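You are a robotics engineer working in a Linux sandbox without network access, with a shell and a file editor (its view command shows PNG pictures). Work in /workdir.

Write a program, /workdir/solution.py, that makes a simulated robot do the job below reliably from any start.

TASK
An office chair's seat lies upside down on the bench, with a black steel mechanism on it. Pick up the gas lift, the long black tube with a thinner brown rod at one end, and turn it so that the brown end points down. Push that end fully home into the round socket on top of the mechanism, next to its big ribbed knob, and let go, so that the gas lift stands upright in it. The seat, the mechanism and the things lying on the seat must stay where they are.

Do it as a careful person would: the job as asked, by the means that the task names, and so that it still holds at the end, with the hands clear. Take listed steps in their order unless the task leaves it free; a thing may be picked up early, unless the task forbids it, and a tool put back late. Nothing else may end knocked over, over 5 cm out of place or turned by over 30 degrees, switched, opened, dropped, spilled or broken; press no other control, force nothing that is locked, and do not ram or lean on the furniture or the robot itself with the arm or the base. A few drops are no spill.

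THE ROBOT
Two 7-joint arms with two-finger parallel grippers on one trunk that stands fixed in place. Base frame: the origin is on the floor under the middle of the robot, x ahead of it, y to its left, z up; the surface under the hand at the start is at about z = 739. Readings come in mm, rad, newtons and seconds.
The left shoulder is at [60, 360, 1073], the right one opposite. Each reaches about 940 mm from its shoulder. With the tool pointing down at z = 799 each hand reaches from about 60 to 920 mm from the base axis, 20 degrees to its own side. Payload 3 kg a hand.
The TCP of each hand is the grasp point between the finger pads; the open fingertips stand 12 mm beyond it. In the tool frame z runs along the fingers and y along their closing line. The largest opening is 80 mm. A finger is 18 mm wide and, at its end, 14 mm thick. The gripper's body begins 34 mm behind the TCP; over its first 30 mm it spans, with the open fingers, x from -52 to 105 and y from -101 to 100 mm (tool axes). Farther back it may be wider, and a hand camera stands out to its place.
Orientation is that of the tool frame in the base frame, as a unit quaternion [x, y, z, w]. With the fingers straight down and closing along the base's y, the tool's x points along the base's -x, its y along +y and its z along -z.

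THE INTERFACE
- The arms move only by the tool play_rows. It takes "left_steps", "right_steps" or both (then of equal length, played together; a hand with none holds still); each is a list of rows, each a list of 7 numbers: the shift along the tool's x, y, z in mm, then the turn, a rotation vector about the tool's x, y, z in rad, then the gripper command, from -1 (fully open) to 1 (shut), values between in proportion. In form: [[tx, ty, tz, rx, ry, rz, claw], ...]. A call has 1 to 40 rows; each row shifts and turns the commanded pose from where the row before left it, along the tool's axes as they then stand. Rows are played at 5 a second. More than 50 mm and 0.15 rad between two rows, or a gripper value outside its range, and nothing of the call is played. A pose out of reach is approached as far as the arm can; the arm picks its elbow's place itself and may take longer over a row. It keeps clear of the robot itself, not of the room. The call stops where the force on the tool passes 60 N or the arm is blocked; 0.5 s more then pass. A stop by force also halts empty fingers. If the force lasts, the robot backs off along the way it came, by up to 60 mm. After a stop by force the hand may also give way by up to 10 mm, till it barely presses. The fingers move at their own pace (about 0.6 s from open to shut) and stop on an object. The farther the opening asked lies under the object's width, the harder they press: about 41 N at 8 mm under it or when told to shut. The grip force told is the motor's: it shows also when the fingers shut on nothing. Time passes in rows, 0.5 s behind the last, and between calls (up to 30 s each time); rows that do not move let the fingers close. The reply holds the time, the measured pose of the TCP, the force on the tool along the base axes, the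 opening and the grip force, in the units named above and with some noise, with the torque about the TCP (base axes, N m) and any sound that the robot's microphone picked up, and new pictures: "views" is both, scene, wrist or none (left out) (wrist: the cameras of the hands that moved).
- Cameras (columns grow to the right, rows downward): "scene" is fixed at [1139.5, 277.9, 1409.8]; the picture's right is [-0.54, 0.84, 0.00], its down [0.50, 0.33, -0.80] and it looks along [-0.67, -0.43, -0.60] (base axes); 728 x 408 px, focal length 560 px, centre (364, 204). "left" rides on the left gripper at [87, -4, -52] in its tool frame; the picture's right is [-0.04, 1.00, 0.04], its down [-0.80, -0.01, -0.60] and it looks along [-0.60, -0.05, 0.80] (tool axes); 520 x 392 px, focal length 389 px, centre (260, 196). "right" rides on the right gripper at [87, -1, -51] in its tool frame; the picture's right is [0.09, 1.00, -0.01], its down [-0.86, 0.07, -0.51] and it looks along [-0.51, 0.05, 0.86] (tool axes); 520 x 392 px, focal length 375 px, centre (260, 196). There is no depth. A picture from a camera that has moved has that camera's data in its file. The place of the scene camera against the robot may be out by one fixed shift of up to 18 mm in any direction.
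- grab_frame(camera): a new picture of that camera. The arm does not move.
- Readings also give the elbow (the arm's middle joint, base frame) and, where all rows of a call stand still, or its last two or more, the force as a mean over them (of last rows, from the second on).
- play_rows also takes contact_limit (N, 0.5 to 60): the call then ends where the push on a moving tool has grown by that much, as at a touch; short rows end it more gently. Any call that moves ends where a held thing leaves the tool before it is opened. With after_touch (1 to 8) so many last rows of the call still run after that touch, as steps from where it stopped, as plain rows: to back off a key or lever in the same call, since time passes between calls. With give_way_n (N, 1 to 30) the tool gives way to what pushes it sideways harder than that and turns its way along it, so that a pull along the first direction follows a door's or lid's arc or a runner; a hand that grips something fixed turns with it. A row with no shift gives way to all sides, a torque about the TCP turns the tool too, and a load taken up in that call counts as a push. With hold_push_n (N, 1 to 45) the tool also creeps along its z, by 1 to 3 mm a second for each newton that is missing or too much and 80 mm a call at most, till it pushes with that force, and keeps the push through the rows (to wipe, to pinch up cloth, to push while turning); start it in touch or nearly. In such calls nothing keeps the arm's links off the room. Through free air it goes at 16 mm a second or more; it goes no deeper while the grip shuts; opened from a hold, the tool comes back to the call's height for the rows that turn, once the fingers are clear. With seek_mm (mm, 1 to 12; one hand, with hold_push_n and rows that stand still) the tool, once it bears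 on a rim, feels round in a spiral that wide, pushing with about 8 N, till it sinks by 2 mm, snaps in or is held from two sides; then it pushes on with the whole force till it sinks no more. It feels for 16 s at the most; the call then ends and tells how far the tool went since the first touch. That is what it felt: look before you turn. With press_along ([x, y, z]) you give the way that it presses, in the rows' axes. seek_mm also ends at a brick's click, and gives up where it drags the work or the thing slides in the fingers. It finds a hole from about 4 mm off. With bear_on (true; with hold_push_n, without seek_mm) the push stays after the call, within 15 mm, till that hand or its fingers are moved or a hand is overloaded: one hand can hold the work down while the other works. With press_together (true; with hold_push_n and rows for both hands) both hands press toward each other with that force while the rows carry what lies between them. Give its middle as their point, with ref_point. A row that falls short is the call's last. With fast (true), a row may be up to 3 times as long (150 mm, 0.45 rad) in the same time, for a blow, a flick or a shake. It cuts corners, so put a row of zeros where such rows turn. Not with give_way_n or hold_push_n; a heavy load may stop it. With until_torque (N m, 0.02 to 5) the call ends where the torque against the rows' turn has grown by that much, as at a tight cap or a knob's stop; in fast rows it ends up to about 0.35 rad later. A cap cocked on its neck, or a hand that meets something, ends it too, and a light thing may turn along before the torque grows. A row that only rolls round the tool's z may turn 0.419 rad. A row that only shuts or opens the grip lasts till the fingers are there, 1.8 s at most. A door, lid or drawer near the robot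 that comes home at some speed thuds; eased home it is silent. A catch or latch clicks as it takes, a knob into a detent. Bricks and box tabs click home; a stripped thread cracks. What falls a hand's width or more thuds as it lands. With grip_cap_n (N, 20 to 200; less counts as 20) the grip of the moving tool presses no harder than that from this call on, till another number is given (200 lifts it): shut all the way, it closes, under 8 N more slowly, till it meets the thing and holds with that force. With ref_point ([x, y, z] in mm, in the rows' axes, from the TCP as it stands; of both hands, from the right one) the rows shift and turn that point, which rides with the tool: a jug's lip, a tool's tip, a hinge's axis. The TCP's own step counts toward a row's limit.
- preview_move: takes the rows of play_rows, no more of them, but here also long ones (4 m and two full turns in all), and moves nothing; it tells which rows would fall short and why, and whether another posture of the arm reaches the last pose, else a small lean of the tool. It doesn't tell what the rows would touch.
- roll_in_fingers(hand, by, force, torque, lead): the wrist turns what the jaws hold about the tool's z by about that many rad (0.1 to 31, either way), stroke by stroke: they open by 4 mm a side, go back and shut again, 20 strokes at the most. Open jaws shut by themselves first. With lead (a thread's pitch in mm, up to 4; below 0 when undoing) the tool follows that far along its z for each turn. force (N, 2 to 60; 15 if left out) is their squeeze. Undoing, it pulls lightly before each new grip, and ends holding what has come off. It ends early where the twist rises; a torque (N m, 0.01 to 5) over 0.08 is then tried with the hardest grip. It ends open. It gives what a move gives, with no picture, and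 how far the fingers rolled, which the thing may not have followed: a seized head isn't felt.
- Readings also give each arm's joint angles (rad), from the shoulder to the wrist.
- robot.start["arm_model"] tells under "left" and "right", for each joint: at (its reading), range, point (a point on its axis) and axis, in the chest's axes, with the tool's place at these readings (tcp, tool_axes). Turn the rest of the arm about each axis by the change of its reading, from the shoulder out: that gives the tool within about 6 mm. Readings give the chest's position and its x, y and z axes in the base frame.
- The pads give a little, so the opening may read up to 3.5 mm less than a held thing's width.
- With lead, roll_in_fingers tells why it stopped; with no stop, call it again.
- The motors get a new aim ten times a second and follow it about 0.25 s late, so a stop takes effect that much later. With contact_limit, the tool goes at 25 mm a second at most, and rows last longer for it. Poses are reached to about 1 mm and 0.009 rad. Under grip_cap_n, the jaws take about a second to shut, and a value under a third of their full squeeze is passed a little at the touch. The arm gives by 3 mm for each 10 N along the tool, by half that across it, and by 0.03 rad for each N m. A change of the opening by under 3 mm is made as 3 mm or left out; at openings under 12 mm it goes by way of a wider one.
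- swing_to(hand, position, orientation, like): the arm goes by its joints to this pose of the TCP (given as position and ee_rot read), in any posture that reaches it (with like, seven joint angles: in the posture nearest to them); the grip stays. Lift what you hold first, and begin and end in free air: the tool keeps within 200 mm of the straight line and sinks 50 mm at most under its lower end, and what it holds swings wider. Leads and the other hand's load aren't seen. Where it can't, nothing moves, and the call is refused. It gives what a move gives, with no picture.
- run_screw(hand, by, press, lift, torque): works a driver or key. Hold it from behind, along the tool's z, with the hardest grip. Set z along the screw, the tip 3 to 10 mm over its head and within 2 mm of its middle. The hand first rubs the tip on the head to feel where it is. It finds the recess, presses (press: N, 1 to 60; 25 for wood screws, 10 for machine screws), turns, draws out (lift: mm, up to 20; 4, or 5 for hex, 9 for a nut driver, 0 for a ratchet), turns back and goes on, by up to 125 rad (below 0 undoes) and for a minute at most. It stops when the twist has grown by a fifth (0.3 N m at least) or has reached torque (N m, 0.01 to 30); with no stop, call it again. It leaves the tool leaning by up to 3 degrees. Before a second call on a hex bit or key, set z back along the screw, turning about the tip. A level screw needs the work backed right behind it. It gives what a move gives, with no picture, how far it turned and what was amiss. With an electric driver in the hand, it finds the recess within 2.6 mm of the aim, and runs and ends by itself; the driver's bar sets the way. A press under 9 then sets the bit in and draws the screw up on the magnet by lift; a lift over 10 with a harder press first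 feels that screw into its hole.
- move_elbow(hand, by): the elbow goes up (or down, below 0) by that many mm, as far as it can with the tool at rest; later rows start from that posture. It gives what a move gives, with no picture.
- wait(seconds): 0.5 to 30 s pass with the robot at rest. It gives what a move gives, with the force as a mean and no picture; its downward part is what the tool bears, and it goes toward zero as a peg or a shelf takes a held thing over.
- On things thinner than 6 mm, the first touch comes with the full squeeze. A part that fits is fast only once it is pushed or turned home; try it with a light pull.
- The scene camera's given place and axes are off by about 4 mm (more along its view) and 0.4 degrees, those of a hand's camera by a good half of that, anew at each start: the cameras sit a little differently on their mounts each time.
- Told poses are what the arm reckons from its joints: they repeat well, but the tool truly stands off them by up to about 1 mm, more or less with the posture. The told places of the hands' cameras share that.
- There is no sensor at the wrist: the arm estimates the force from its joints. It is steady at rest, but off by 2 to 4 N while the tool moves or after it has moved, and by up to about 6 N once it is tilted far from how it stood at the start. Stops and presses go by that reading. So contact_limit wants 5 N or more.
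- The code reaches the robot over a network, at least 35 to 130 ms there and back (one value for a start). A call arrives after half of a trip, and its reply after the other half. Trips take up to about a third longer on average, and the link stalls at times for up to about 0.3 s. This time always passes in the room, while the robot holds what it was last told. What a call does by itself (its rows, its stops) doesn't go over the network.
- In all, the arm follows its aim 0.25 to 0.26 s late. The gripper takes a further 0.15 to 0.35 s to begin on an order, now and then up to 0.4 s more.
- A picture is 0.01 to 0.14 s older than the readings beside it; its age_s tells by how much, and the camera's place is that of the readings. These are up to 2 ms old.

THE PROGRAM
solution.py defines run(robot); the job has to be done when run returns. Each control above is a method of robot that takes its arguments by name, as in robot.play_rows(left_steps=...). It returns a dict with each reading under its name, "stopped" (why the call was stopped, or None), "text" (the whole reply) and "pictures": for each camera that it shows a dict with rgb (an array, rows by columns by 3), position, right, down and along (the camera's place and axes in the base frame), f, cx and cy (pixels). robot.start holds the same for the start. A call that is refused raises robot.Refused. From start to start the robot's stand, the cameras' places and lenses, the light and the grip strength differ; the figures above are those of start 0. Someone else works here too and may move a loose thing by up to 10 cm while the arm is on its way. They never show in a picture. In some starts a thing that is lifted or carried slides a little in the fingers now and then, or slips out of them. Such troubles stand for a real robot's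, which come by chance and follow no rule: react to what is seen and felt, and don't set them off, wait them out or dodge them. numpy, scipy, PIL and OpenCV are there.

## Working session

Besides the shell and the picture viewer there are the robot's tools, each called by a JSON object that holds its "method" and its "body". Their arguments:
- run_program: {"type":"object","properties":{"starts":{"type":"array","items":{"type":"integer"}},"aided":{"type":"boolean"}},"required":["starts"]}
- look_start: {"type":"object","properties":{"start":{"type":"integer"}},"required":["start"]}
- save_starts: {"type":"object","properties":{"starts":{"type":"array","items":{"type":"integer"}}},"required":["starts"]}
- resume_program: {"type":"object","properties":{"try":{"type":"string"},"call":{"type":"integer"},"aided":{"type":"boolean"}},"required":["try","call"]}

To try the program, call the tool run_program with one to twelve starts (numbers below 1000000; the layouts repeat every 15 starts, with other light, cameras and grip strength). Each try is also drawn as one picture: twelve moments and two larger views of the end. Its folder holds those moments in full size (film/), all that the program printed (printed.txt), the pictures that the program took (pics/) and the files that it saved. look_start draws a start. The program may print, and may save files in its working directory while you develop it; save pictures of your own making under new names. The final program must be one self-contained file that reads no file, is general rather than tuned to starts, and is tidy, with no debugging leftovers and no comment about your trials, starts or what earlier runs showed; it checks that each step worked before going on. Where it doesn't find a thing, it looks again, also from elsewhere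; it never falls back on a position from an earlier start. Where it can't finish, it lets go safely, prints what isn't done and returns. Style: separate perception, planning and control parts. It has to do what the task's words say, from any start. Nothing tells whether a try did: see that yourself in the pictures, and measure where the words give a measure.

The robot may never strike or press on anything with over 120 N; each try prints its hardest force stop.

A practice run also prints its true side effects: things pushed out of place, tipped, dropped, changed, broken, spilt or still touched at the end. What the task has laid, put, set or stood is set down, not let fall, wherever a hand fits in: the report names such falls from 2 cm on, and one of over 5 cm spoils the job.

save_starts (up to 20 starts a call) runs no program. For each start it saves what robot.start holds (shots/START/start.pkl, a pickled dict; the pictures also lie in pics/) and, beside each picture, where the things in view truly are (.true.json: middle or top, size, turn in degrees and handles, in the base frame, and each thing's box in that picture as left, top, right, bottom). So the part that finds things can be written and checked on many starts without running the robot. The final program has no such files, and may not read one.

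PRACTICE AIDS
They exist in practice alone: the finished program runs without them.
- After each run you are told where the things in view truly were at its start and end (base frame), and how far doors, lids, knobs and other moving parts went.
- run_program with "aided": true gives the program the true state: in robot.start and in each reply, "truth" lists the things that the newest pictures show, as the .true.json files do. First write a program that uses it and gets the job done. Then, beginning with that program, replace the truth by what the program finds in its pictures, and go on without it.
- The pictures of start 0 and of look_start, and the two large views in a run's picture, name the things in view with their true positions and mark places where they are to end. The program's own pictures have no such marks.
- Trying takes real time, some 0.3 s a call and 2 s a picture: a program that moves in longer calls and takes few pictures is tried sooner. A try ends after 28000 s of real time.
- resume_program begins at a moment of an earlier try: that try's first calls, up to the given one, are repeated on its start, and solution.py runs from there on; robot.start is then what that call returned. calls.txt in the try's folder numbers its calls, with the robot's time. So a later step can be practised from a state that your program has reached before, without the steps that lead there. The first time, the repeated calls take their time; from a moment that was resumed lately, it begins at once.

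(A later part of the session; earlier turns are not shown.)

{"method": "run_program", "body": {"starts": [113,114,115,116,119,120]}}

```text
start 113: the program ran to its end; ended at 92 s after 69 calls; force stops 0; side effects: none; picture: runs/036_start113/film.png
truly, at the start (base frame, mm): tilt housing middle [724.0, 52.0, 859.0], turned to -0.0 degrees (shut 0.0, open 10.0); tilt tension knob middle [677.0, 56.0, 916.0], turned to 0.0 degrees (shut 0.0, open 720.0); gas lift outer tube middle [766.0, -297.0, 1036.0], slid to -0.0 (shut 0.0, open 107.0); machine screw middle [725.0, 142.0, 831.0], turned 75.0 degrees; machine screw middle [619.0, 6.0, 837.0], turned -95.0 degrees; kitchen roll middle [594.0, -456.0, 869.0], turned -85.0 degrees; chair tilt mechanism middle [745.0, 50.0, 847.0], turned -95.0 degrees; long cross-head screwdriver middle [604.0, -54.0, 840.0], turned -19.0 degrees; seat height lever middle [748.0, -173.0, 875.0], turned to -0.0 degrees (shut 0.0, open 9.0); chair seat middle [739.0, 50.0, 793.0], turned -95.0 degrees; gas lift middle [766.0, -297.0, 842.0], turned -99.0 degrees
truly, at the end (base frame, mm): tilt housing middle [723.0, 52.0, 859.0], turned to -0.0 degrees (shut 0.0, open 10.0); gas lift outer tube middle [769.0, 48.0, 1163.0], slid to -0.0 (shut 0.0, open 107.0); gas lift middle [769.0, 48.0, 970.0], turned -73.0 degrees; tilt tension knob middle [676.0, 55.0, 916.0], turned to 0.0 degrees (shut 0.0, open 720.0); machine screw middle [725.0, 142.0, 831.0], turned 75.0 degrees; machine screw middle [619.0, 6.0, 837.0], turned -95.0 degrees; seat height lever middle [747.0, -173.0, 875.0], turned to -0.0 degrees (shut 0.0, open 9.0); chair tilt mechanism middle [744.0, 50.0, 847.0], turned -95.0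 degrees; long cross-head screwdriver middle [603.0, -54.0, 839.0], turned -18.0 degrees; chair seat middle [739.0, 50.0, 793.0], turned -95.0 degrees
truly, parts that move: tilt housing turns from 0 (shut) to 10 (open) degrees: -0 at the start, -0 to -0 on the way, -0 at the end; tilt tension knob turns from 0 (shut) to 720 (open) degrees: 0 at the start, 0 to 0 on the way, 0 at the end; gas lift outer tube slides from 0 (shut) to 107 (open) mm: -0 at the start, -0 to -0 on the way, -0 at the end; seat height lever turns from 0 (shut) to 9 (open) degrees: -0 at the start, -0 to -0 on the way, -0 at the end
Done: the gas lift stands in the socket, pushed home.

start 114: the program ran to its end; ended at 109 s after 81 calls; force stops 0; side effects: none; picture: runs/036_start114/film.png
truly, at the start (base frame, mm): tilt housing middle [685.0, 135.0, 864.0], turned to -0.0 degrees (shut 0.0, open 10.0); gas lift outer tube middle [726.0, -226.0, 1040.0], slid to -0.0 (shut 0.0, open 106.0); tilt tension knob middle [639.0, 138.0, 920.0], turned to 0.0 degrees (shut 0.0, open 720.0); machine screw middle [583.0, 86.0, 842.0], turned -93.0 degrees; machine screw middle [684.0, 224.0, 836.0], turned 77.0 degrees; chair tilt mechanism middle [707.0, 134.0, 852.0], turned -93.0 degrees; seat height lever middle [716.0, -88.0, 879.0], turned to -0.0 degrees (shut 0.0, open 9.0); gas lift middle [726.0, -226.0, 847.0], turned -90.0 degrees; long cross-head screwdriver middle [569.0, 26.0, 845.0], turned -17.0 degrees; chair seat middle [701.0, 134.0, 797.0], turned -93.0 degrees
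truly, at the end (base frame, mm): tilt housing middle [684.0, 135.0, 864.0], turned to -0.0 degrees (shut 0.0, open 10.0); gas lift outer tube middle [731.0, 132.0, 1167.0], slid to -0.0 (shut 0.0, open 106.0); gas lift middle [731.0, 132.0, 974.0], turned -65.0 degrees; tilt tension knob middle [638.0, 137.0, 920.0], turned to 0.0 degrees (shut 0.0, open 720.0); machine screw middle [684.0, 224.0, 836.0], turned 77.0 degrees; seat height lever middle [715.0, -88.0, 879.0], turned to -0.0 degrees (shut 0.0, open 9.0); machine screw middle [583.0, 86.0, 842.0], turned -93.0 degrees; chair tilt mechanism middle [705.0, 134.0, 852.0], turned -93.0 degrees; long cross-head screwdriver middle [569.0, 26.0, 845.0], turned -17.0 degrees; chair seat middle [701.0, 134.0, 797.0], turned -93.0 degrees
truly, parts that move: tilt housing turns from 0 (shut) to 10 (open) degrees: -0 at the start, -0 to -0 on the way, -0 at the end; gas lift outer tube slides from 0 (shut) to 106 (open) mm: -0 at the start, -0 to -0 on the way, -0 at the end; tilt tension knob turns from 0 (shut) to 720 (open) degrees: 0 at the start, 0 to 0 on the way, 0 at the end; seat height lever turns from 0 (shut) to 9 (open) degrees: -0 at the start, -0 to -0 on the way, -0 at the end
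Done: the gas lift stands in the socket, pushed home.

start 115: the program ran to its end; ended at 159 s after 117 calls; force stops 0; side effects: none; picture: runs/036_start115/film.png
truly, at the start (base frame, mm): tilt housing middle [835.0, 120.0, 733.0], turned to -0.0 degrees (shut 0.0, open 10.0); tilt tension knob middle [795.0, 124.0, 782.0], turned to 0.0 degrees (shut 0.0, open 720.0); machine screw middle [744.0, 81.0, 714.0], turned -96.0 degrees; machine screw middle [838.0, 197.0, 709.0], turned 74.0 degrees; chair tilt mechanism middle [853.0, 118.0, 723.0], turned -96.0 degrees; gas lift outer tube middle [628.0, -151.0, 658.0], slid to -0.0 (shut 0.0, open 92.0); long cross-head screwdriver middle [730.0, 30.0, 716.0], turned -20.0 degrees; chair seat middle [848.0, 118.0, 675.0], turned -96.0 degrees
truly, at the end (base frame, mm): tilt housing middle [835.0, 120.0, 733.0], turned to -0.0 degrees (shut 0.0, open 10.0); gas lift outer tube middle [876.0, 115.0, 996.0], slid to -0.0 (shut 0.0, open 92.0); gas lift middle [876.0, 115.0, 828.0], turned -144.0 degrees; tilt tension knob middle [795.0, 124.0, 782.0], turned to 0.0 degrees (shut 0.0, open 720.0); seat height lever middle [853.0, -75.0, 746.0], turned to -0.0 degrees (shut 0.0, open 9.0); long cross-head screwdriver middle [730.0, 30.0, 716.0], turned -20.0 degrees; chair tilt mechanism middle [854.0, 118.0, 723.0], turned -96.0 degrees; machine screw middle [744.0, 81.0, 714.0], turned -96.0 degrees; chair seat middle [848.0, 118.0, 675.0], turned -96.0 degrees
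truly, parts that move: tilt housing turns from 0 (shut) to 10 (open) degrees: -0 at the start, -0 to -0 on the way, -0 at the end; tilt tension knob turns from 0 (shut) to 720 (open) degrees: 0 at the start, 0 to 0 on the way, 0 at the end; gas lift outer tube slides from 0 (shut) to 92 (open) mm: -0 at the start, -0 to -0 on the way, -0 at the end; seat height lever turns from 0 (shut) to 9 (open) degrees: -0 at the start, -0 to -0 on the way, -0 at the end; castor wheel turns from 0 (shut) to 360 (open) degrees: 0 at the start, 0 to 0 on the way, 0 at the end
Done: the gas lift stands in the socket, pushed home.

start 116: the program ran to its end; ended at 174 s after 139 calls; force stops 0; side effects: none; picture: runs/036_start116/film.png
truly, at the start (base frame, mm): tilt housing middle [677.0, 254.0, 855.0], turned to -0.0 degrees (shut 0.0, open 10.0); gas lift outer tube middle [782.0, -104.0, 1033.0], slid to -0.0 (shut 0.0, open 107.0); tilt tension knob middle [630.0, 249.0, 912.0], turned to 0.0 degrees (shut 0.0, open 720.0); machine screw middle [661.0, 343.0, 828.0], turned 86.0 degrees; oil can middle [585.0, -309.0, 842.0], turned -144.0 degrees; machine screw middle [582.0, 189.0, 833.0], turned -84.0 degrees; gas lift middle [782.0, -104.0, 838.0], turned -80.0 degrees; seat height lever middle [743.0, 36.0, 871.0], turned to -0.0 degrees (shut 0.0, open 9.0); chair tilt mechanism middle [698.0, 256.0, 844.0], turned -84.0 degrees; chair seat middle [692.0, 255.0, 788.0], turned -84.0 degrees; long cross-head screwdriver middle [578.0, 127.0, 836.0], turned -8.0 degrees; sponge middle [817.0, -314.0, 759.0]
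truly, at the end (base frame, mm): tilt housing middle [677.0, 254.0, 855.0], turned to -0.0 degrees (shut 0.0, open 10.0); gas lift outer tube middle [723.0, 259.0, 1161.0], slid to -0.0 (shut 0.0, open 107.0); gas lift middle [723.0, 259.0, 966.0], turned -23.0 degrees; tilt tension knob middle [630.0, 249.0, 912.0], turned to 0.0 degrees (shut 0.0, open 720.0); machine screw middle [582.0, 189.0, 833.0], turned -84.0 degrees; long cross-head screwdriver middle [578.0, 127.0, 836.0], turned -8.0 degrees; machine screw middle [661.0, 343.0, 828.0], turned 86.0 degrees; seat height lever middle [742.0, 36.0, 871.0], turned to -0.0 degrees (shut 0.0, open 9.0); chair tilt mechanism middle [698.0, 256.0, 844.0], turned -84.0 degrees; chair seat middle [692.0, 255.0, 788.0], turned -84.0 degrees
truly, parts that move: tilt housing turns from 0 (shut) to 10 (open) degrees: -0 at the start, -0 to -0 on the way, -0 at the end; gas lift outer tube slides from 0 (shut) to 107 (open) mm: -0 at the start, -0 to -0 on the way, -0 at the end; tilt tension knob turns from 0 (shut) to 720 (open) degrees: 0 at the start, 0 to 0 on the way, 0 at the end; seat height lever turns from 0 (shut) to 9 (open) degrees: -0 at the start, -0 to -0 on the way, -0 at the end
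Setback: the gas lift slipped out of the fingers.
Done: the gas lift stands in the socket, pushed home.

start 119: the program ran to its end; ended at 100 s after 76 calls; force stops 0; side effects: none; picture: runs/036_start119/film.png
truly, at the start (base frame, mm): tilt housing middle [712.0, 88.0, 857.0], turned to -0.0 degrees (shut 0.0, open 10.0); gas lift outer tube middle [760.0, -277.0, 1034.0], slid to -0.0 (shut 0.0, open 107.0); seat height lever middle [742.0, -136.0, 872.0], turned to -0.0 degrees (shut 0.0, open 9.0); gas lift middle [760.0, -277.0, 840.0], turned -88.0 degrees; tilt tension knob middle [665.0, 90.0, 914.0], turned to 0.0 degrees (shut 0.0, open 720.0); machine screw middle [711.0, 178.0, 829.0], turned 76.0 degrees; long cross-head screwdriver middle [595.0, -21.0, 837.0], turned -18.0 degrees; chair tilt mechanism middle [733.0, 87.0, 845.0], turned -93.0 degrees; chair seat middle [728.0, 86.0, 790.0], turned -93.0 degrees; oil can middle [951.0, -375.0, 843.0], turned 180.0 degrees; sponge middle [725.0, -551.0, 761.0]
truly, at the end (base frame, mm): tilt housing middle [712.0, 88.0, 857.0], turned to -0.0 degrees (shut 0.0, open 10.0); gas lift outer tube middle [759.0, 85.0, 1161.0], slid to -0.0 (shut 0.0, open 107.0); gas lift middle [759.0, 85.0, 967.0], turned -62.0 degrees; tilt tension knob middle [665.0, 90.0, 914.0], turned to 0.0 degrees (shut 0.0, open 720.0); machine screw middle [711.0, 178.0, 829.0], turned 76.0 degrees; seat height lever middle [742.0, -136.0, 872.0], turned to -0.0 degrees (shut 0.0, open 9.0); chair tilt mechanism middle [733.0, 87.0, 845.0], turned -93.0 degrees; long cross-head screwdriver middle [595.0, -21.0, 837.0], turned -18.0 degrees; chair seat middle [728.0, 86.0, 790.0],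 turned -93.0 degrees
truly, parts that move: tilt housing turns from 0 (shut) to 10 (open) degrees: -0 at the start, -0 to -0 on the way, -0 at the end; gas lift outer tube slides from 0 (shut) to 107 (open) mm: -0 at the start, -0 to -0 on the way, -0 at the end; seat height lever turns from 0 (shut) to 9 (open) degrees: -0 at the start, -0 to -0 on the way, -0 at the end; tilt tension knob turns from 0 (shut) to 720 (open) degrees: 0 at the start, 0 to 0 on the way, 0 at the end
Done: the gas lift stands in the socket, pushed home.

start 120: the program ran to its end; ended at 102 s after 81 calls; force stops 0; side effects: none; picture: runs/036_start120/film.png
truly, at the start (base frame, mm): tilt housing middle [739.0, 71.0, 852.0], turned to -0.0 degrees (shut 0.0, open 10.0); tilt tension knob middle [693.0, 76.0, 908.0], turned to 0.0 degrees (shut 0.0, open 720.0); machine screw middle [634.0, 29.0, 830.0], turned -97.0 degrees; machine screw middle [744.0, 160.0, 824.0], turned 73.0 degrees; gas lift outer tube middle [777.0, -291.0, 1028.0], slid to -0.0 (shut 0.0, open 106.0); chair tilt mechanism middle [760.0, 68.0, 840.0], turned -97.0 degrees; long cross-head screwdriver middle [616.0, -30.0, 832.0], turned -21.0 degrees; oil can middle [582.0, -382.0, 838.0], turned 106.0 degrees; chair seat middle [754.0, 68.0, 785.0], turned -97.0 degrees; seat height lever middle [755.0, -154.0, 867.0], turned to -0.0 degrees (shut 0.0, open 9.0); gas lift middle [777.0, -291.0, 835.0], turned -98.0 degrees
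truly, at the end (base frame, mm): tilt housing middle [739.0, 70.0, 852.0], turned to -0.0 degrees (shut 0.0, open 10.0); gas lift outer tube middle [786.0, 65.0, 1154.0], slid to -0.0 (shut 0.0, open 106.0); tilt tension knob middle [693.0, 76.0, 908.0], turned to 0.0 degrees (shut 0.0, open 720.0); gas lift middle [786.0, 65.0, 962.0], turned -73.0 degrees; machine screw middle [634.0, 29.0, 830.0], turned -97.0 degrees; machine screw middle [744.0, 160.0, 824.0], turned 73.0 degrees; seat height lever middle [755.0, -154.0, 867.0], turned to -0.0 degrees (shut 0.0, open 9.0); chair tilt mechanism middle [760.0, 68.0, 840.0], turned -97.0 degrees; long cross-head screwdriver middle [616.0, -30.0, 832.0], turned -21.0 degrees; chair seat middle [754.0, 68.0, 785.0], turned -97.0 degrees
truly, parts that move: tilt housing turns from 0 (shut) to 10 (open) degrees: -0 at the start, -0 to -0 on the way, -0 at the end; tilt tension knob turns from 0 (shut) to 720 (open) degrees: 0 at the start, 0 to 0 on the way, 0 at the end; gas lift outer tube slides from 0 (shut) to 106 (open) mm: -0 at the start, -0 to -0 on the way, -0 at the end; seat height lever turns from 0 (shut) to 9 (open) degrees: -0 at the start, -0 to -0 on the way, -0 at the end
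Done: the gas lift stands in the socket, pushed home.
```

```bash
cd /workdir && dev/T 036_start116 "find_gas|locate_held|TROUBLE|swing|thud|snap|stopped|SHORT|raise_upright|carry|pass_over|take<" 170
```

```text
 >> find lift [ 777.86 -102.98 750.24] ax [ 0.38 -0. 57.3 ] k 1.035
25 take<pick r [ 692.2 -317.4 1192.7] F [-1.7 1.5 -2.9] w 80.0 
26 take<pick r [ 703.1 -289.8 1078.4] F [-1.3 2. -1.2] w 80.0 
28 take<pick r [ 738.2 -216.9 1076.4] F [-0.2 1.8 -1.8] w 80.0 
30 take<pick r [ 759.3 -167.6 1077.3] F [ 1.1 2. -4.2] w 80.0 
32 take<pick r C [ 784. -107.5 1077.1] F [ 1.3 1.9 -4.9] w 80.0 
33 take<pick r [ 783.8 -107.4 1077.4] F [ 1. 1.8 -5.1] w 52.8 
35 raise_upright r [ 784.7 -107.1 1094.3] F [1.8 2. 1.3] w 52.5 
36 raise_upright r [ 784.3 -107.9 1215.6] F [-0.9 2.2 -2.7] w 39.0 LEFT 5
!! TROUBLE the gas lift slipped out of the fingers
 >> find lift [ 772.02 -107.32 751.56] ax [ 0.4 0.02 57.3 ] k 1.033
69 take<pick r [ 685.5 -321.1 1194.3] F [-0.4 0.4 -2.2] w 80.0 
70 take<pick r [ 697.4 -292.8 1078.7] F [ 0.4 0.7 -2.4] w 80.0 
72 take<pick r [ 732.1 -221.5 1078.3] F [-0.1 1.9 -3. ] w 80.0 
74 take<pick r [ 754.5 -171.4 1077.7] F [-0.6 2.2 -2.5] w 80.0 
76 take<pick r C [ 777.5 -111.1 1077.2] F [-0.6 1.1 -2.1] w 80.0 
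77 take<pick r [ 777.4 -111.1 1077.3] F [-0.7 1. -2.5] w 52.5 
79 raise_upright r [ 777.6 -111.8 1092. ] F [ 0.6 0.6 -12.1] w 52.5 
80 raise_upright r [ 777.1 -111.8 1280.6] F [ -1.2 0.3 -12.8] w 52.5 
 >> locate_held lift [ 779.92 -107.71 944.4 ] ax [-0.3 -0.48 57.3 ] k 1.070
95 carry<carry r C [ 599.1 -1.4 1278.1] F [ -0.9 -0.3 -11.7] w 52.5 
97 pass_over<bring_to_socket l [ 490.3 214.4 1219.4] F [-0.1 -2.5 -0.3] w 80.0 
99 pass_over<bring_to_socket l [ 489.7 214.1 1218.3] F [-0.1 -2.1 -0.3] w 80.0 
102 pass_over<bring_to_socket l [ 598.6 240.6 1218.8] F [-1.9 -0.8 0.4] w 80.0 
 >> locate_held lift [603.63 -1.22 941.64] ax [-0.36 0.23 57.3 ] k 1.071
104 take<pass_over l [ 598.5 240.5 1219.2] F [-1.6 -0.8 0.7] w 80.0 
105 take<pass_over l [ 602. 201. 1216.5] F [-1.7 -0.9 0.4] w 80.0 
107 take<pass_over l [ 602.1 120.8 1218.3] F [-0.6 -0.7 0.1] w 80.0 
109 take<pass_over l [ 601.7 65.5 1218.8] F [-1.2 -0.1 -0.5] w 80.0 
111 take<pass_over l C [ 601.6 -0.7 1218.7] F [-0.4 -1.6 0.4] w 80.0 
112 take<pass_over l [ 601. -0.6 1218.4] F [-3.8 -2.7 0.6] w 52.5 
113 pass_over<bring_to_socket r [ 599.2 -1. 1278.4] F [-1.4 -0.2 -3.5] w 80.0 
114 pass_over<bring_to_socket r [ 599.5 -61.7 1279. ] F [-2.4 0.7 -4. ] w 80.0 
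115 pass_over<bring_to_socket r [ 599.9 -232. 1281.4] F [-1.1 0. -2.7] w 80.0 
117 pass_over<bring_to_socket r [ 430.2 -359.6 1252. ] F [-1.9 -0.9 -1.5] w 80.0 
119 carry<carry l C [ 720.4 258.5 1218.6] F [-0.3 -2.6 -3.3] w 52.5 
 >> locate_held lift [717.91 257.03 941.09] ax [-0.03 0.63 57.3 ] k 1.070
132 push_home l {25.0} [ 723.2 260. 1148.9] F [ 1.9 -0.5 25.8] w 52.5 snap 
```

View /workdir/runs/036_start116/film.png

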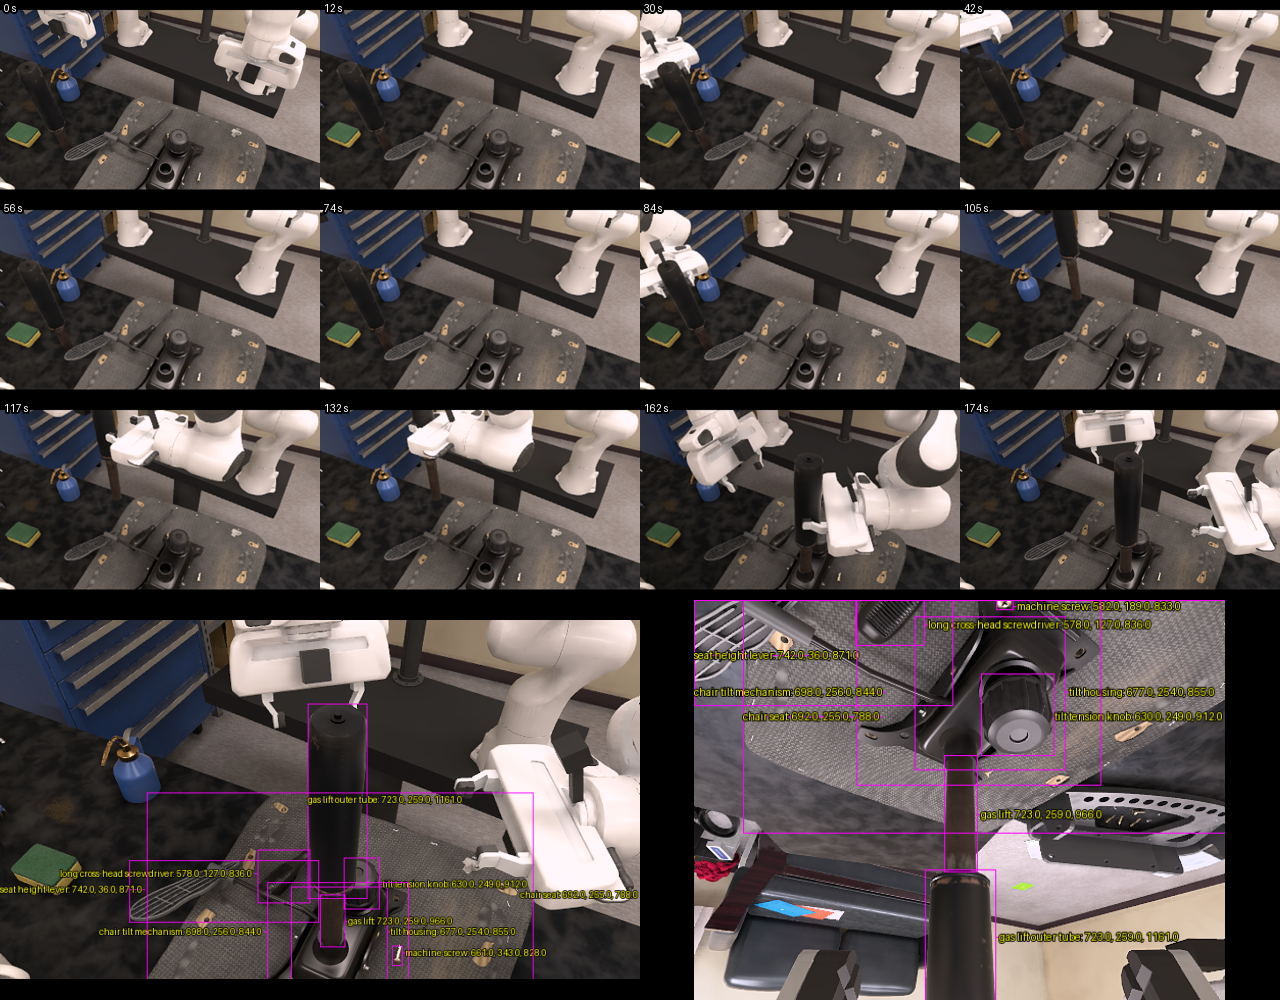

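{"method": "run_program", "body": {"starts": [121,122,124,126,130,131,132,133,136,137,139,147]}}

```text
start 121: the program ran to its end; ended at 884 s after 698 calls; force stops 0; side effects: none; picture: runs/037_start121/film.png
truly, at the start (base frame, mm): tilt housing middle [742.0, 202.0, 778.0], turned to -0.0 degrees (shut 0.0, open 10.0); gas lift outer tube middle [553.0, -125.0, 700.0], slid to -0.0 (shut 0.0, open 97.0); tilt tension knob middle [700.0, 202.0, 830.0], turned to 0.0 degrees (shut 0.0, open 720.0); seat height lever middle [782.0, 1.0, 793.0], turned to -0.0 degrees (shut 0.0, open 9.0); long cross-head screwdriver middle [642.0, 97.0, 761.0], turned -14.0 degrees; machine screw middle [652.0, 152.0, 759.0], turned -90.0 degrees; gas lift middle [727.0, -108.0, 700.0], turned -84.0 degrees; machine screw middle [736.0, 283.0, 753.0], turned 80.0 degrees; chair tilt mechanism middle [761.0, 202.0, 768.0], turned -90.0 degrees
truly, at the end (base frame, mm): tilt housing middle [752.0, 219.0, 778.0], turned to -0.0 degrees (shut 0.0, open 10.0); gas lift outer tube middle [794.0, 216.0, 1054.0], slid to -0.0 (shut 0.0, open 97.0); gas lift middle [794.0, 216.0, 879.0], turned 12.0 degrees; tilt tension knob middle [709.0, 221.0, 830.0], turned to 0.0 degrees (shut 0.0, open 720.0); machine screw middle [656.0, 175.0, 759.0], turned -93.0 degrees; long cross-head screwdriver middle [643.0, 119.0, 760.0], turned -15.0 degrees; machine screw middle [748.0, 300.0, 753.0], turned 77.0 degrees; seat height lever middle [780.0, 16.0, 793.0], turned to -0.0 degrees (shut 0.0, open 9.0); chair tilt mechanism middle [771.0, 218.0, 768.0], turned -93.0 degrees; chair seat middle [764.0, 218.0, 718.0], turned -93.0 degrees
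truly, parts that move: tilt housing turns from 0 (shut) to 10 (open) degrees: -0 at the start, -0 to -0 on the way, -0 at the end; gas lift outer tube slides from 0 (shut) to 97 (open) mm: -0 at the start, -0 to -0 on the way, -0 at the end; tilt tension knob turns from 0 (shut) to 720 (open) degrees: 0 at the start, 0 to 0 on the way, 0 at the end; seat height lever turns from 0 (shut) to 9 (open) degrees: -0 at the start, -0 to -0 on the way, -0 at the end; castor wheel turns from 0 (shut) to 360 (open) degrees: 0 at the start, 0 to 0 on the way, 0 at the end; castor wheel turns from 0 (shut) to 360 (open) degrees: 0 at the start, 0 to 0 on the way, 0 at the end; castor wheel turns from 0 (shut) to 360 (open) degrees: 0 at the start, 0 to 0 on the way, 0 at the end; castor wheel turns from 0 (shut) to 360 (open) degrees: 45 at the start, 45 to 45 on the way, 45 at the end
Setback: the gas lift slipped out of the fingers.
Setback: the arm fell short of its goal.
Setback: the gas lift is no longer where it was seen.
Setback: the gas lift is no longer where it was seen.
Setback: the gas lift is no longer where it was seen.
Setback: the gas lift is no longer where it was seen.
Setback: the gas lift is no longer where it was seen.
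Setback: the fingers met something on their way round the tube.
Setback: the fingers met something on their way round the tube.
Setback: the fingers met something on their way round the tube.
Done: the gas lift stands in the socket, pushed home.

start 122: the program ran to its end; ended at 101 s after 76 calls; force stops 0; side effects: none; picture: runs/037_start122/film.png
truly, at the start (base frame, mm): tilt housing middle [757.0, 146.0, 758.0], turned to -0.0 degrees (shut 0.0, open 10.0); tilt tension knob middle [716.0, 147.0, 808.0], turned to 0.0 degrees (shut 0.0, open 720.0); machine screw middle [669.0, 100.0, 739.0], turned -91.0 degrees; gas lift outer tube middle [566.0, -151.0, 683.0], slid to -0.0 (shut 0.0, open 93.0); machine screw middle [753.0, 225.0, 734.0], turned 79.0 degrees; long cross-head screwdriver middle [658.0, 46.0, 741.0], turned -15.0 degrees; chair tilt mechanism middle [776.0, 146.0, 748.0], turned -91.0 degrees; seat height lever middle [791.0, -49.0, 772.0], turned to -0.0 degrees (shut 0.0, open 9.0); gas lift middle [735.0, -163.0, 683.0], turned -94.0 degrees; chair seat middle [771.0, 145.0, 700.0], turned -91.0 degrees
truly, at the end (base frame, mm): tilt housing middle [756.0, 146.0, 758.0], turned to -0.0 degrees (shut 0.0, open 10.0); gas lift outer tube middle [797.0, 145.0, 1025.0], slid to -0.0 (shut 0.0, open 93.0); gas lift middle [797.0, 145.0, 855.0], turned 174.0 degrees; seat height lever middle [791.0, -49.0, 772.0], turned to -0.0 degrees (shut 0.0, open 9.0); tilt tension knob middle [715.0, 146.0, 808.0], turned to 0.0 degrees (shut 0.0, open 720.0); long cross-head screwdriver middle [658.0, 46.0, 741.0], turned -15.0 degrees; machine screw middle [668.0, 100.0, 739.0], turned -91.0 degrees;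 chair tilt mechanism middle [775.0, 146.0, 748.0], turned -91.0 degrees; chair seat middle [771.0, 145.0, 700.0], turned -91.0 degrees; machine screw middle [753.0, 225.0, 734.0], turned 79.0 degrees; left-hand loop armrest middle [864.0, 606.0, 713.0], turned 111.0 degrees
truly, parts that move: tilt housing turns from 0 (shut) to 10 (open) degrees: -0 at the start, -0 to -0 on the way, -0 at the end; tilt tension knob turns from 0 (shut) to 720 (open) degrees: 0 at the start, 0 to 0 on the way, 0 at the end; gas lift outer tube slides from 0 (shut) to 93 (open) mm: -0 at the start, -0 to -0 on the way, -0 at the end; seat height lever turns from 0 (shut) to 9 (open) degrees: -0 at the start, -0 to -0 on the way, -0 at the end; castor wheel turns from 0 (shut) to 360 (open) degrees: 0 at the start, 0 to 0 on the way, 0 at the end
Done: the gas lift stands in the socket, pushed home.

start 124: the program ran to its end; ended at 771 s after 772 calls; force stops 0; side effects: none; picture: runs/037_start124/film.png
truly, at the start (base frame, mm): tilt housing middle [817.0, 191.0, 740.0], turned to -0.0 degrees (shut 0.0, open 10.0); tilt tension knob middle [776.0, 188.0, 789.0], turned to 0.0 degrees (shut 0.0, open 720.0); machine screw middle [733.0, 137.0, 721.0], turned -85.0 degrees; machine screw middle [805.0, 268.0, 716.0], turned 84.0 degrees; chair tilt mechanism middle [835.0, 192.0, 730.0], turned -85.0 degrees; long cross-head screwdriver middle [728.0, 83.0, 723.0], turned -10.0 degrees; chair seat middle [830.0, 191.0, 682.0], turned -85.0 degrees; gas lift outer tube middle [660.0, -113.0, 665.0], slid to -0.0 (shut 0.0, open 93.0)
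truly, at the end (base frame, mm): tilt housing middle [817.0, 191.0, 740.0], turned to -0.0 degrees (shut 0.0, open 10.0)
truly, parts that move: tilt housing turns from 0 (shut) to 10 (open) degrees: -0 at the start, -0 to -0 on the way, -0 at the end; tilt tension knob turns from 0 (shut) to 720 (open) degrees: 0 at the start, 0 to 0 on the way, 0 at the end; gas lift outer tube slides from 0 (shut) to 93 (open) mm: -0 at the start, -0 to -0 on the way, -0 at the end; seat height lever turns from 0 (shut) to 9 (open) degrees: -0 at the start, -0 to -0 on the way, -0 at the end; castor wheel turns from 0 (shut) to 360 (open) degrees: 0 at the start, 0 to 0 on the way, 0 at the end
Setback: the gas lift slipped out of the fingers.
Setback: no hand reaches the gas lift.
Setback: no hand reaches the gas lift.
Setback: no hand reaches the gas lift.
Setback: no hand reaches the gas lift.
Setback: no hand reaches the gas lift.
Setback: no hand reaches the gas lift.
Setback: no hand reaches the gas lift.
Setback: no hand reaches the gas lift.
Setback: no hand reaches the gas lift.
Setback: no hand reaches the gas lift.
Setback: no hand reaches the gas lift.
Not done: the gas lift is not home in the socket.

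start 126: the program ran to its end; ended at 452 s after 376 calls; force stops 0; side effects: none; picture: runs/037_start126/film.png
truly, at the start (base frame, mm): tilt housing middle [740.0, 119.0, 751.0], turned to -0.0 degrees (shut 0.0, open 10.0); tilt tension knob middle [699.0, 122.0, 801.0], turned to 0.0 degrees (shut 0.0, open 720.0); gas lift outer tube middle [538.0, -181.0, 676.0], slid to -0.0 (shut 0.0, open 94.0); machine screw middle [650.0, 76.0, 732.0], turned -93.0 degrees; machine screw middle [739.0, 198.0, 727.0], turned 77.0 degrees; chair tilt mechanism middle [759.0, 118.0, 741.0], turned -93.0 degrees; gas lift middle [708.0, -194.0, 676.0], turned -94.0 degrees; long cross-head screwdriver middle [637.0, 23.0, 735.0], turned -17.0 degrees; seat height lever middle [767.0, -77.0, 765.0], turned to -0.0 degrees (shut 0.0, open 9.0); chair seat middle [753.0, 118.0, 693.0], turned -93.0 degrees; sponge middle [753.0, -375.0, 668.0]
truly, at the end (base frame, mm): tilt housing middle [739.0, 120.0, 751.0], turned to -0.0 degrees (shut 0.0, open 10.0); gas lift outer tube middle [780.0, 118.0, 1019.0], slid to -0.0 (shut 0.0, open 94.0); gas lift middle [780.0, 118.0, 848.0], turned -81.0 degrees; tilt tension knob middle [697.0, 122.0, 801.0], turned to 0.0 degrees (shut 0.0, open 720.0); seat height lever middle [766.0, -77.0, 765.0], turned to -0.0 degrees (shut 0.0, open 9.0); machine screw middle [739.0, 198.0, 727.0], turned 77.0 degrees; long cross-head screwdriver middle [637.0, 23.0, 735.0], turned -17.0 degrees; chair tilt mechanism middle [757.0, 119.0, 741.0], turned -93.0 degrees; machine screw middle [650.0, 76.0, 732.0], turned -93.0 degrees; chair seat middle [753.0, 118.0, 693.0], turned -93.0 degrees; left-hand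 loop armrest middle [863.0, 576.0, 706.0], turned 109.0 degrees
truly, parts that move: tilt housing turns from 0 (shut) to 10 (open) degrees: -0 at the start, -0 to -0 on the way, -0 at the end; tilt tension knob turns from 0 (shut) to 720 (open) degrees: 0 at the start, 0 to 0 on the way, 0 at the end; gas lift outer tube slides from 0 (shut) to 94 (open) mm: -0 at the start, -0 to -0 on the way, -0 at the end; seat height lever turns from 0 (shut) to 9 (open) degrees: -0 at the start, -0 to -0 on the way, -0 at the end; castor wheel turns from 0 (shut) to 360 (open) degrees: 0 at the start, 0 to 0 on the way, 0 at the end
Setback: the gas lift slipped out of the fingers.
Setback: the fingers met something on their way round the tube.
Setback: the fingers met something on their way round the tube.
Setback: the gas lift slipped out of the fingers.
Setback: the fingers met something on their way round the tube.
Setback: the fingers met something on their way round the tube.
Done: the gas lift stands in the socket, pushed home.

start 130: the program ran to its end; ended at 144 s after 108 calls; force stops 0; side effects: none; picture: runs/037_start130/film.png
truly, at the start (base frame, mm): tilt housing middle [763.0, 126.0, 859.0], turned to -0.0 degrees (shut 0.0, open 10.0); tilt tension knob middle [716.0, 131.0, 917.0], turned to 0.0 degrees (shut 0.0, open 720.0); machine screw middle [657.0, 82.0, 837.0], turned -96.0 degrees; gas lift outer tube middle [809.0, -240.0, 1038.0], slid to -0.0 (shut 0.0, open 108.0); machine screw middle [766.0, 217.0, 831.0], turned 74.0 degrees; long cross-head screwdriver middle [639.0, 21.0, 840.0], turned -20.0 degrees; chair tilt mechanism middle [784.0, 124.0, 848.0], turned -96.0 degrees; seat height lever middle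 [783.0, -102.0, 875.0], turned to -0.0 degrees (shut 0.0, open 9.0); gas lift middle [809.0, -240.0, 842.0], turned -97.0 degrees; chair seat middle [778.0, 124.0, 792.0], turned -96.0 degrees; kitchen roll middle [541.0, -597.0, 869.0], turned -125.0 degrees; lid middle [925.0, -389.0, 972.0], turned 59.0 degrees
truly, at the end (base frame, mm): tilt housing middle [761.0, 126.0, 859.0], turned to -0.0 degrees (shut 0.0, open 10.0); gas lift outer tube middle [808.0, 122.0, 1167.0], slid to -0.0 (shut 0.0, open 108.0); gas lift middle [808.0, 122.0, 971.0], turned -40.0 degrees; tilt tension knob middle [714.0, 131.0, 917.0], turned to 0.0 degrees (shut 0.0, open 720.0); long cross-head screwdriver middle [639.0, 21.0, 840.0], turned -20.0 degrees; machine screw middle [657.0, 82.0, 837.0], turned -96.0 degrees; seat height lever middle [782.0, -101.0, 875.0], turned to -0.0 degrees (shut 0.0, open 9.0); chair tilt mechanism middle [783.0, 124.0, 848.0], turned -96.0 degrees; chair seat middle [778.0, 124.0, 792.0], turned -96.0 degrees
truly, parts that move: tilt housing turns from 0 (shut) to 10 (open) degrees: -0 at the start, -0 to -0 on the way, -0 at the end; tilt tension knob turns from 0 (shut) to 720 (open) degrees: 0 at the start, 0 to 0 on the way, 0 at the end; gas lift outer tube slides from 0 (shut) to 108 (open) mm: -0 at the start, -0 to -0 on the way, -0 at the end; seat height lever turns from 0 (shut) to 9 (open) degrees: -0 at the start, -0 to -0 on the way, -0 at the end
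Done: the gas lift stands in the socket, pushed home.

start 131: the program ran to its end; ended at 134 s after 96 calls; force stops 0; side effects: none; picture: runs/037_start131/film.png
truly, at the start (base frame, mm): tilt housing middle [743.0, 261.0, 740.0], turned to -0.0 degrees (shut 0.0, open 10.0); tilt tension knob middle [702.0, 257.0, 789.0], turned to 0.0 degrees (shut 0.0, open 720.0); machine screw middle [661.0, 205.0, 721.0], turned -84.0 degrees; gas lift outer tube middle [582.0, -75.0, 665.0], slid to -0.0 (shut 0.0, open 93.0); machine screw middle [729.0, 338.0, 716.0], turned 86.0 degrees; chair tilt mechanism middle [761.0, 263.0, 729.0], turned -84.0 degrees; long cross-head screwdriver middle [657.0, 151.0, 723.0], turned -8.0 degrees; chair seat middle [756.0, 262.0, 682.0], turned -84.0 degrees; gas lift middle [749.0, -47.0, 665.0], turned -80.0 degrees; seat height lever middle [800.0, 73.0, 753.0], turned to -0.0 degrees (shut 0.0, open 9.0); sponge middle [863.0, -210.0, 656.0]
truly, at the end (base frame, mm): tilt housing middle [743.0, 262.0, 740.0], turned to -0.0 degrees (shut 0.0, open 10.0); gas lift outer tube middle [784.0, 266.0, 1005.0], slid to -0.0 (shut 0.0, open 93.0); gas lift middle [784.0, 266.0, 836.0], turned -136.0 degrees; tilt tension knob middle [703.0, 258.0, 789.0], turned to 0.0 degrees (shut 0.0, open 720.0); machine screw middle [729.0, 338.0, 716.0], turned 86.0 degrees; machine screw middle [661.0, 205.0, 721.0], turned -84.0 degrees; long cross-head screwdriver middle [657.0, 151.0, 723.0], turned -8.0 degrees; chair tilt mechanism middle [762.0, 264.0, 729.0], turned -84.0 degrees; seat height lever middle [799.0, 73.0, 753.0], turned to -0.0 degrees (shut 0.0, open 9.0); chair seat middle [756.0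, 262.0, 682.0], turned -84.0 degrees
truly, parts that move: tilt housing turns from 0 (shut) to 10 (open) degrees: -0 at the start, -0 to -0 on the way, -0 at the end; tilt tension knob turns from 0 (shut) to 720 (open) degrees: 0 at the start, 0 to 0 on the way, 0 at the end; gas lift outer tube slides from 0 (shut) to 93 (open) mm: -0 at the start, -0 to -0 on the way, -0 at the end; seat height lever turns from 0 (shut) to 9 (open) degrees: -0 at the start, -0 to -0 on the way, -0 at the end; castor wheel turns from 0 (shut) to 360 (open) degrees: -0 at the start, -0 to -0 on the way, -0 at the end
Done: the gas lift stands in the socket, pushed home.

start 132: the program ran to its end; ended at 126 s after 95 calls; force stops 0; side effects: none; picture: runs/037_start132/film.png
truly, at the start (base frame, mm): tilt housing middle [697.0, 194.0, 836.0], turned to -0.0 degrees (shut 0.0, open 10.0); seat height lever middle [752.0, -21.0, 851.0], turned to -0.0 degrees (shut 0.0, open 9.0); tilt tension knob middle [650.0, 191.0, 892.0], turned to 0.0 degrees (shut 0.0, open 720.0); gas lift middle [698.0, -157.0, 751.0], turned -86.0 degrees; gas lift outer tube middle [508.0, -169.0, 751.0], slid to -0.0 (shut 0.0, open 105.0); long cross-head screwdriver middle [595.0, 74.0, 817.0], turned -10.0 degrees; machine screw middle [685.0, 282.0, 809.0], turned 83.0 degrees; machine screw middle [602.0, 135.0, 815.0], turned -86.0 degrees; chair tilt mechanism middle [717.0, 196.0, 825.0], turned -86.0 degrees; chair seat middle [712.0, 195.0, 771.0], turned -86.0 degrees
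truly, at the end (base frame, mm): tilt housing middle [697.0, 194.0, 836.0], turned to -0.0 degrees (shut 0.0, open 10.0); gas lift outer tube middle [743.0, 197.0, 1135.0], slid to -0.0 (shut 0.0, open 105.0); gas lift middle [743.0, 197.0, 945.0], turned -163.0 degrees; tilt tension knob middle [650.0, 191.0, 892.0], turned to 0.0 degrees (shut 0.0, open 720.0); machine screw middle [685.0, 282.0, 809.0], turned 83.0 degrees; seat height lever middle [752.0, -21.0, 851.0], turned to -0.0 degrees (shut 0.0, open 9.0); chair tilt mechanism middle [717.0, 195.0, 825.0], turned -86.0 degrees; machine screw middle [601.0, 135.0, 815.0], turned -86.0 degrees; long cross-head screwdriver middle [595.0, 74.0, 817.0], turned -10.0 degrees; chair seat middle [712.0, 195.0, 771.0], turned -86.0 degrees
truly, parts that move: tilt housing turns from 0 (shut) to 10 (open) degrees: -0 at the start, -0 to -0 on the way, -0 at the end; seat height lever turns from 0 (shut) to 9 (open) degrees: -0 at the start, -0 to -0 on the way, -0 at the end; tilt tension knob turns from 0 (shut) to 720 (open) degrees: 0 at the start, 0 to 0 on the way, 0 at the end; gas lift outer tube slides from 0 (shut) to 105 (open) mm: -0 at the start, -0 to -0 on the way, -0 at the end
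Done: the gas lift stands in the socket, pushed home.

start 133: the program ran to its end; ended at 96 s after 70 calls; force stops 0; side effects: none; picture: runs/037_start133/film.png
truly, at the start (base frame, mm): tilt housing middle [733.0, 73.0, 836.0], turned to -0.0 degrees (shut 0.0, open 10.0); tilt tension knob middle [687.0, 76.0, 891.0], turned to 0.0 degrees (shut 0.0, open 720.0); gas lift outer tube middle [502.0, -261.0, 752.0], slid to -0.0 (shut 0.0, open 104.0); gas lift middle [690.0, -273.0, 752.0], turned -94.0 degrees; seat height lever middle [761.0, -146.0, 851.0], turned to -0.0 degrees (shut 0.0, open 9.0); machine screw middle [631.0, 26.0, 814.0], turned -94.0 degrees; long cross-head screwdriver middle [617.0, -33.0, 816.0], turned -18.0 degrees; machine screw middle [732.0, 161.0, 809.0], turned 76.0 degrees; chair tilt mechanism middle [753.0, 72.0, 824.0], turned -94.0 degrees; chair seat middle [747.0, 71.0, 771.0], turned -94.0 degrees
truly, at the end (base frame, mm): tilt housing middle [733.0, 73.0, 836.0], turned to -0.0 degrees (shut 0.0, open 10.0); gas lift outer tube middle [778.0, 70.0, 1133.0], slid to -0.0 (shut 0.0, open 104.0); gas lift middle [778.0, 70.0, 944.0], turned -178.0 degrees; seat height lever middle [761.0, -146.0, 851.0], turned to -0.0 degrees (shut 0.0, open 9.0); tilt tension knob middle [687.0, 76.0, 891.0], turned to 0.0 degrees (shut 0.0, open 720.0); long cross-head screwdriver middle [617.0, -33.0, 816.0], turned -18.0 degrees; machine screw middle [631.0, 26.0, 814.0], turned -94.0 degrees; chair tilt mechanism middle [753.0, 72.0, 824.0], turned -94.0 degrees; machine screw middle [732.0, 161.0, 809.0], turned 76.0 degrees; chair seat middle [747.0, 71.0, 771.0], turned -94.0 degrees
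truly, parts that move: tilt housing turns from 0 (shut) to 10 (open) degrees: -0 at the start, -0 to -0 on the way, -0 at the end; tilt tension knob turns from 0 (shut) to 720 (open) degrees: 0 at the start, 0 to 0 on the way, 0 at the end; gas lift outer tube slides from 0 (shut) to 104 (open) mm: -0 at the start, -0 to -0 on the way, -0 at the end; seat height lever turns from 0 (shut) to 9 (open) degrees: -0 at the start, -0 to -0 on the way, -0 at the end
Done: the gas lift stands in the socket, pushed home.

start 136: the program ran to its end; ended at 106 s after 78 calls; force stops 0; side effects: none; picture: runs/037_start136/film.png
truly, at the start (base frame, mm): tilt housing middle [742.0, 202.0, 778.0], turned to -0.0 degrees (shut 0.0, open 10.0); seat height lever middle [782.0, 1.0, 793.0], turned to -0.0 degrees (shut 0.0, open 9.0); gas lift middle [727.0, -108.0, 700.0], turned -84.0 degrees; gas lift outer tube middle [553.0, -125.0, 700.0], slid to -0.0 (shut 0.0, open 97.0); long cross-head screwdriver middle [642.0, 97.0, 761.0], turned -14.0 degrees; tilt tension knob middle [700.0, 202.0, 830.0], turned to 0.0 degrees (shut 0.0, open 720.0); machine screw middle [652.0, 152.0, 759.0], turned -90.0 degrees; chair tilt mechanism middle [761.0, 202.0, 768.0], turned -90.0 degrees; machine screw middle [736.0, 283.0, 753.0], turned 80.0 degrees; chair seat middle [756.0, 202.0, 718.0], turned -90.0 degrees
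truly, at the end (base frame, mm): tilt housing middle [744.0, 202.0, 778.0], turned to -0.0 degrees (shut 0.0, open 10.0); gas lift outer tube middle [786.0, 203.0, 1054.0], slid to -0.0 (shut 0.0, open 97.0); gas lift middle [786.0, 203.0, 879.0], turned 169.0 degrees; seat height lever middle [784.0, 1.0, 793.0], turned to -0.0 degrees (shut 0.0, open 9.0); tilt tension knob middle [701.0, 202.0, 830.0], turned to 0.0 degrees (shut 0.0, open 720.0); long cross-head screwdriver middle [642.0, 97.0, 761.0], turned -14.0 degrees; chair tilt mechanism middle [763.0, 202.0, 768.0], turned -89.0 degrees; chair seat middle [756.0, 201.0, 718.0], turned -90.0 degrees; machine screw middle [737.0, 283.0, 753.0], turned 80.0 degrees; left-hand loop armrest middle [842.0, 677.0, 732.0], turned 112.0 degrees
truly, parts that move: tilt housing turns from 0 (shut) to 10 (open) degrees: -0 at the start, -0 to -0 on the way, -0 at the end; seat height lever turns from 0 (shut) to 9 (open) degrees: -0 at the start, -0 to -0 on the way, -0 at the end; gas lift outer tube slides from 0 (shut) to 97 (open) mm: -0 at the start, -0 to -0 on the way, -0 at the end; tilt tension knob turns from 0 (shut) to 720 (open) degrees: 0 at the start, 0 to 0 on the way, 0 at the end
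Done: the gas lift stands in the socket, pushed home.

start 137: the program ran to its end; ended at 114 s after 83 calls; force stops 0; side effects: none; picture: runs/037_start137/film.png
truly, at the start (base frame, mm): tilt housing middle [757.0, 146.0, 758.0], turned to -0.0 degrees (shut 0.0, open 10.0); tilt tension knob middle [716.0, 146.0, 808.0], turned to 0.0 degrees (shut 0.0, open 720.0); gas lift outer tube middle [566.0, -151.0, 683.0], slid to -0.0 (shut 0.0, open 93.0); seat height lever middle [791.0, -50.0, 772.0], turned to -0.0 degrees (shut 0.0, open 9.0); long cross-head screwdriver middle [658.0, 46.0, 741.0], turned -15.0 degrees; machine screw middle [669.0, 99.0, 739.0], turned -91.0 degrees; gas lift middle [735.0, -163.0, 683.0], turned -94.0 degrees; machine screw middle [753.0, 224.0, 734.0], turned 79.0 degrees; chair tilt mechanism middle [776.0, 145.0, 748.0], turned -91.0 degrees; chair seat middle [771.0, 145.0, 700.0], turned -91.0 degrees
truly, at the end (base frame, mm): tilt housing middle [759.0, 146.0, 758.0], turned to -0.0 degrees (shut 0.0, open 10.0); gas lift outer tube middle [800.0, 145.0, 1025.0], slid to -0.0 (shut 0.0, open 93.0); gas lift middle [800.0, 145.0, 855.0], turned 175.0 degrees; seat height lever middle [792.0, -49.0, 772.0], turned to -0.0 degrees (shut 0.0, open 9.0); tilt tension knob middle [717.0, 147.0, 808.0], turned to 0.0 degrees (shut 0.0, open 720.0); long cross-head screwdriver middle [658.0, 46.0, 741.0], turned -15.0 degrees; machine screw middle [669.0, 99.0, 739.0], turned -91.0 degrees; chair tilt mechanism middle [777.0, 146.0, 748.0], turned -91.0 degrees; chair seat middle [771.0, 145.0, 700.0], turned -91.0 degrees; machine screw middle [753.0, 224.0, 734.0], turned 79.0 degrees
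truly, parts that move: tilt housing turns from 0 (shut) to 10 (open) degrees: -0 at the start, -0 to -0 on the way, -0 at the end; tilt tension knob turns from 0 (shut) to 720 (open) degrees: 0 at the start, 0 to 0 on the way, 0 at the end; gas lift outer tube slides from 0 (shut) to 93 (open) mm: -0 at the start, -0 to -0 on the way, -0 at the end; seat height lever turns from 0 (shut) to 9 (open) degrees: -0 at the start, -0 to -0 on the way, -0 at the end; castor wheel turns from 0 (shut) to 360 (open) degrees: -0 at the start, -0 to -0 on the way, -0 at the end
Done: the gas lift stands in the socket, pushed home.

start 139: the program ran to its end; ended at 315 s after 244 calls; force stops 0; side effects: none; picture: runs/037_start139/film.png
truly, at the start (base frame, mm): tilt housing middle [817.0, 191.0, 740.0], turned to -0.0 degrees (shut 0.0, open 10.0); tilt tension knob middle [776.0, 187.0, 789.0], turned to 0.0 degrees (shut 0.0, open 720.0); gas lift outer tube middle [660.0, -114.0, 665.0], slid to -0.0 (shut 0.0, open 93.0); machine screw middle [733.0, 136.0, 721.0], turned -85.0 degrees; machine screw middle [805.0, 268.0, 716.0], turned 84.0 degrees; long cross-head screwdriver middle [728.0, 82.0, 723.0], turned -10.0 degrees; chair tilt mechanism middle [835.0, 192.0, 730.0], turned -85.0 degrees; gas lift middle [828.0, -110.0, 665.0], turned -89.0 degrees; chair seat middle [830.0, 191.0, 682.0], turned -85.0 degrees; seat height lever middle [869.0, 1.0, 753.0], turned to -0.0 degrees (shut 0.0, open 9.0)
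truly, at the end (base frame, mm): tilt housing middle [817.0, 196.0, 740.0], turned to -0.0 degrees (shut 0.0, open 10.0); gas lift outer tube middle [858.0, 201.0, 1005.0], slid to -0.0 (shut 0.0, open 93.0); gas lift middle [858.0, 201.0, 836.0], turned 77.0 degrees; tilt tension knob middle [777.0, 191.0, 789.0], turned to 0.0 degrees (shut 0.0, open 720.0); seat height lever middle [878.0, 9.0, 753.0], turned to -0.0 degrees (shut 0.0, open 9.0); long cross-head screwdriver middle [728.0, 83.0, 723.0], turned -10.0 degrees; machine screw middle [805.0, 269.0, 716.0], turned 84.0 degrees; machine screw middle [733.0, 137.0, 721.0], turned -85.0 degrees; chair tilt mechanism middle [836.0, 199.0, 730.0], turned -83.0 degrees; chair seat middle [830.0, 192.0, 682.0], turned -85.0 degrees
truly, parts that move: tilt housing turns from 0 (shut) to 10 (open) degrees: -0 at the start, -0 to -0 on the way, -0 at the end; tilt tension knob turns from 0 (shut) to 720 (open) degrees: 0 at the start, 0 to 0 on the way, 0 at the end; gas lift outer tube slides from 0 (shut) to 93 (open) mm: -0 at the start, -0 to -0 on the way, -0 at the end; seat height lever turns from 0 (shut) to 9 (open) degrees: -0 at the start, -0 to -0 on the way, -0 at the end
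Setback: the gas lift slipped out of the fingers.
Setback: the fingers met something on their way round the tube.
Setback: the gas lift slipped out of the fingers.
Done: the gas lift stands in the socket, pushed home.

start 147: the program ran to its end; ended at 119 s after 97 calls; force stops 0; side effects: none; picture: runs/037_start147/film.png
truly, at the start (base frame, mm): tilt housing middle [697.0, 194.0, 836.0], turned to -0.0 degrees (shut 0.0, open 10.0); gas lift outer tube middle [508.0, -169.0, 751.0], slid to -0.0 (shut 0.0, open 105.0); seat height lever middle [752.0, -21.0, 851.0], turned to -0.0 degrees (shut 0.0, open 9.0); gas lift middle [698.0, -157.0, 751.0], turned -86.0 degrees; tilt tension knob middle [650.0, 191.0, 892.0], turned to 0.0 degrees (shut 0.0, open 720.0); long cross-head screwdriver middle [595.0, 74.0, 817.0], turned -10.0 degrees; machine screw middle [685.0, 282.0, 809.0], turned 83.0 degrees; machine screw middle [602.0, 135.0, 815.0], turned -86.0 degrees; chair tilt mechanism middle [717.0, 196.0, 825.0], turned -86.0 degrees
truly, at the end (base frame, mm): tilt housing middle [696.0, 194.0, 836.0], turned to -0.0 degrees (shut 0.0, open 10.0); gas lift outer tube middle [742.0, 197.0, 1135.0], slid to -0.0 (shut 0.0, open 105.0); gas lift middle [742.0, 197.0, 945.0], turned -170.0 degrees; tilt tension knob middle [650.0, 191.0, 892.0], turned to 0.0 degrees (shut 0.0, open 720.0); machine screw middle [685.0, 282.0, 809.0], turned 83.0 degrees; seat height lever middle [752.0, -21.0, 851.0], turned to -0.0 degrees (shut 0.0, open 9.0); chair tilt mechanism middle [717.0, 195.0, 825.0], turned -86.0 degrees; machine screw middle [601.0, 135.0, 815.0], turned -86.0 degrees; long cross-head screwdriver middle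 [594.0, 74.0, 816.0], turned -10.0 degrees; chair seat middle [712.0, 195.0, 771.0], turned -86.0 degrees
truly, parts that move: tilt housing turns from 0 (shut) to 10 (open) degrees: -0 at the start, -0 to -0 on the way, -0 at the end; gas lift outer tube slides from 0 (shut) to 105 (open) mm: -0 at the start, -0 to -0 on the way, -0 at the end; seat height lever turns from 0 (shut) to 9 (open) degrees: -0 at the start, -0 to -0 on the way, -0 at the end; tilt tension knob turns from 0 (shut) to 720 (open) degrees: 0 at the start, 0 to 0 on the way, 0 at the end
Done: the gas lift stands in the socket, pushed home.
```

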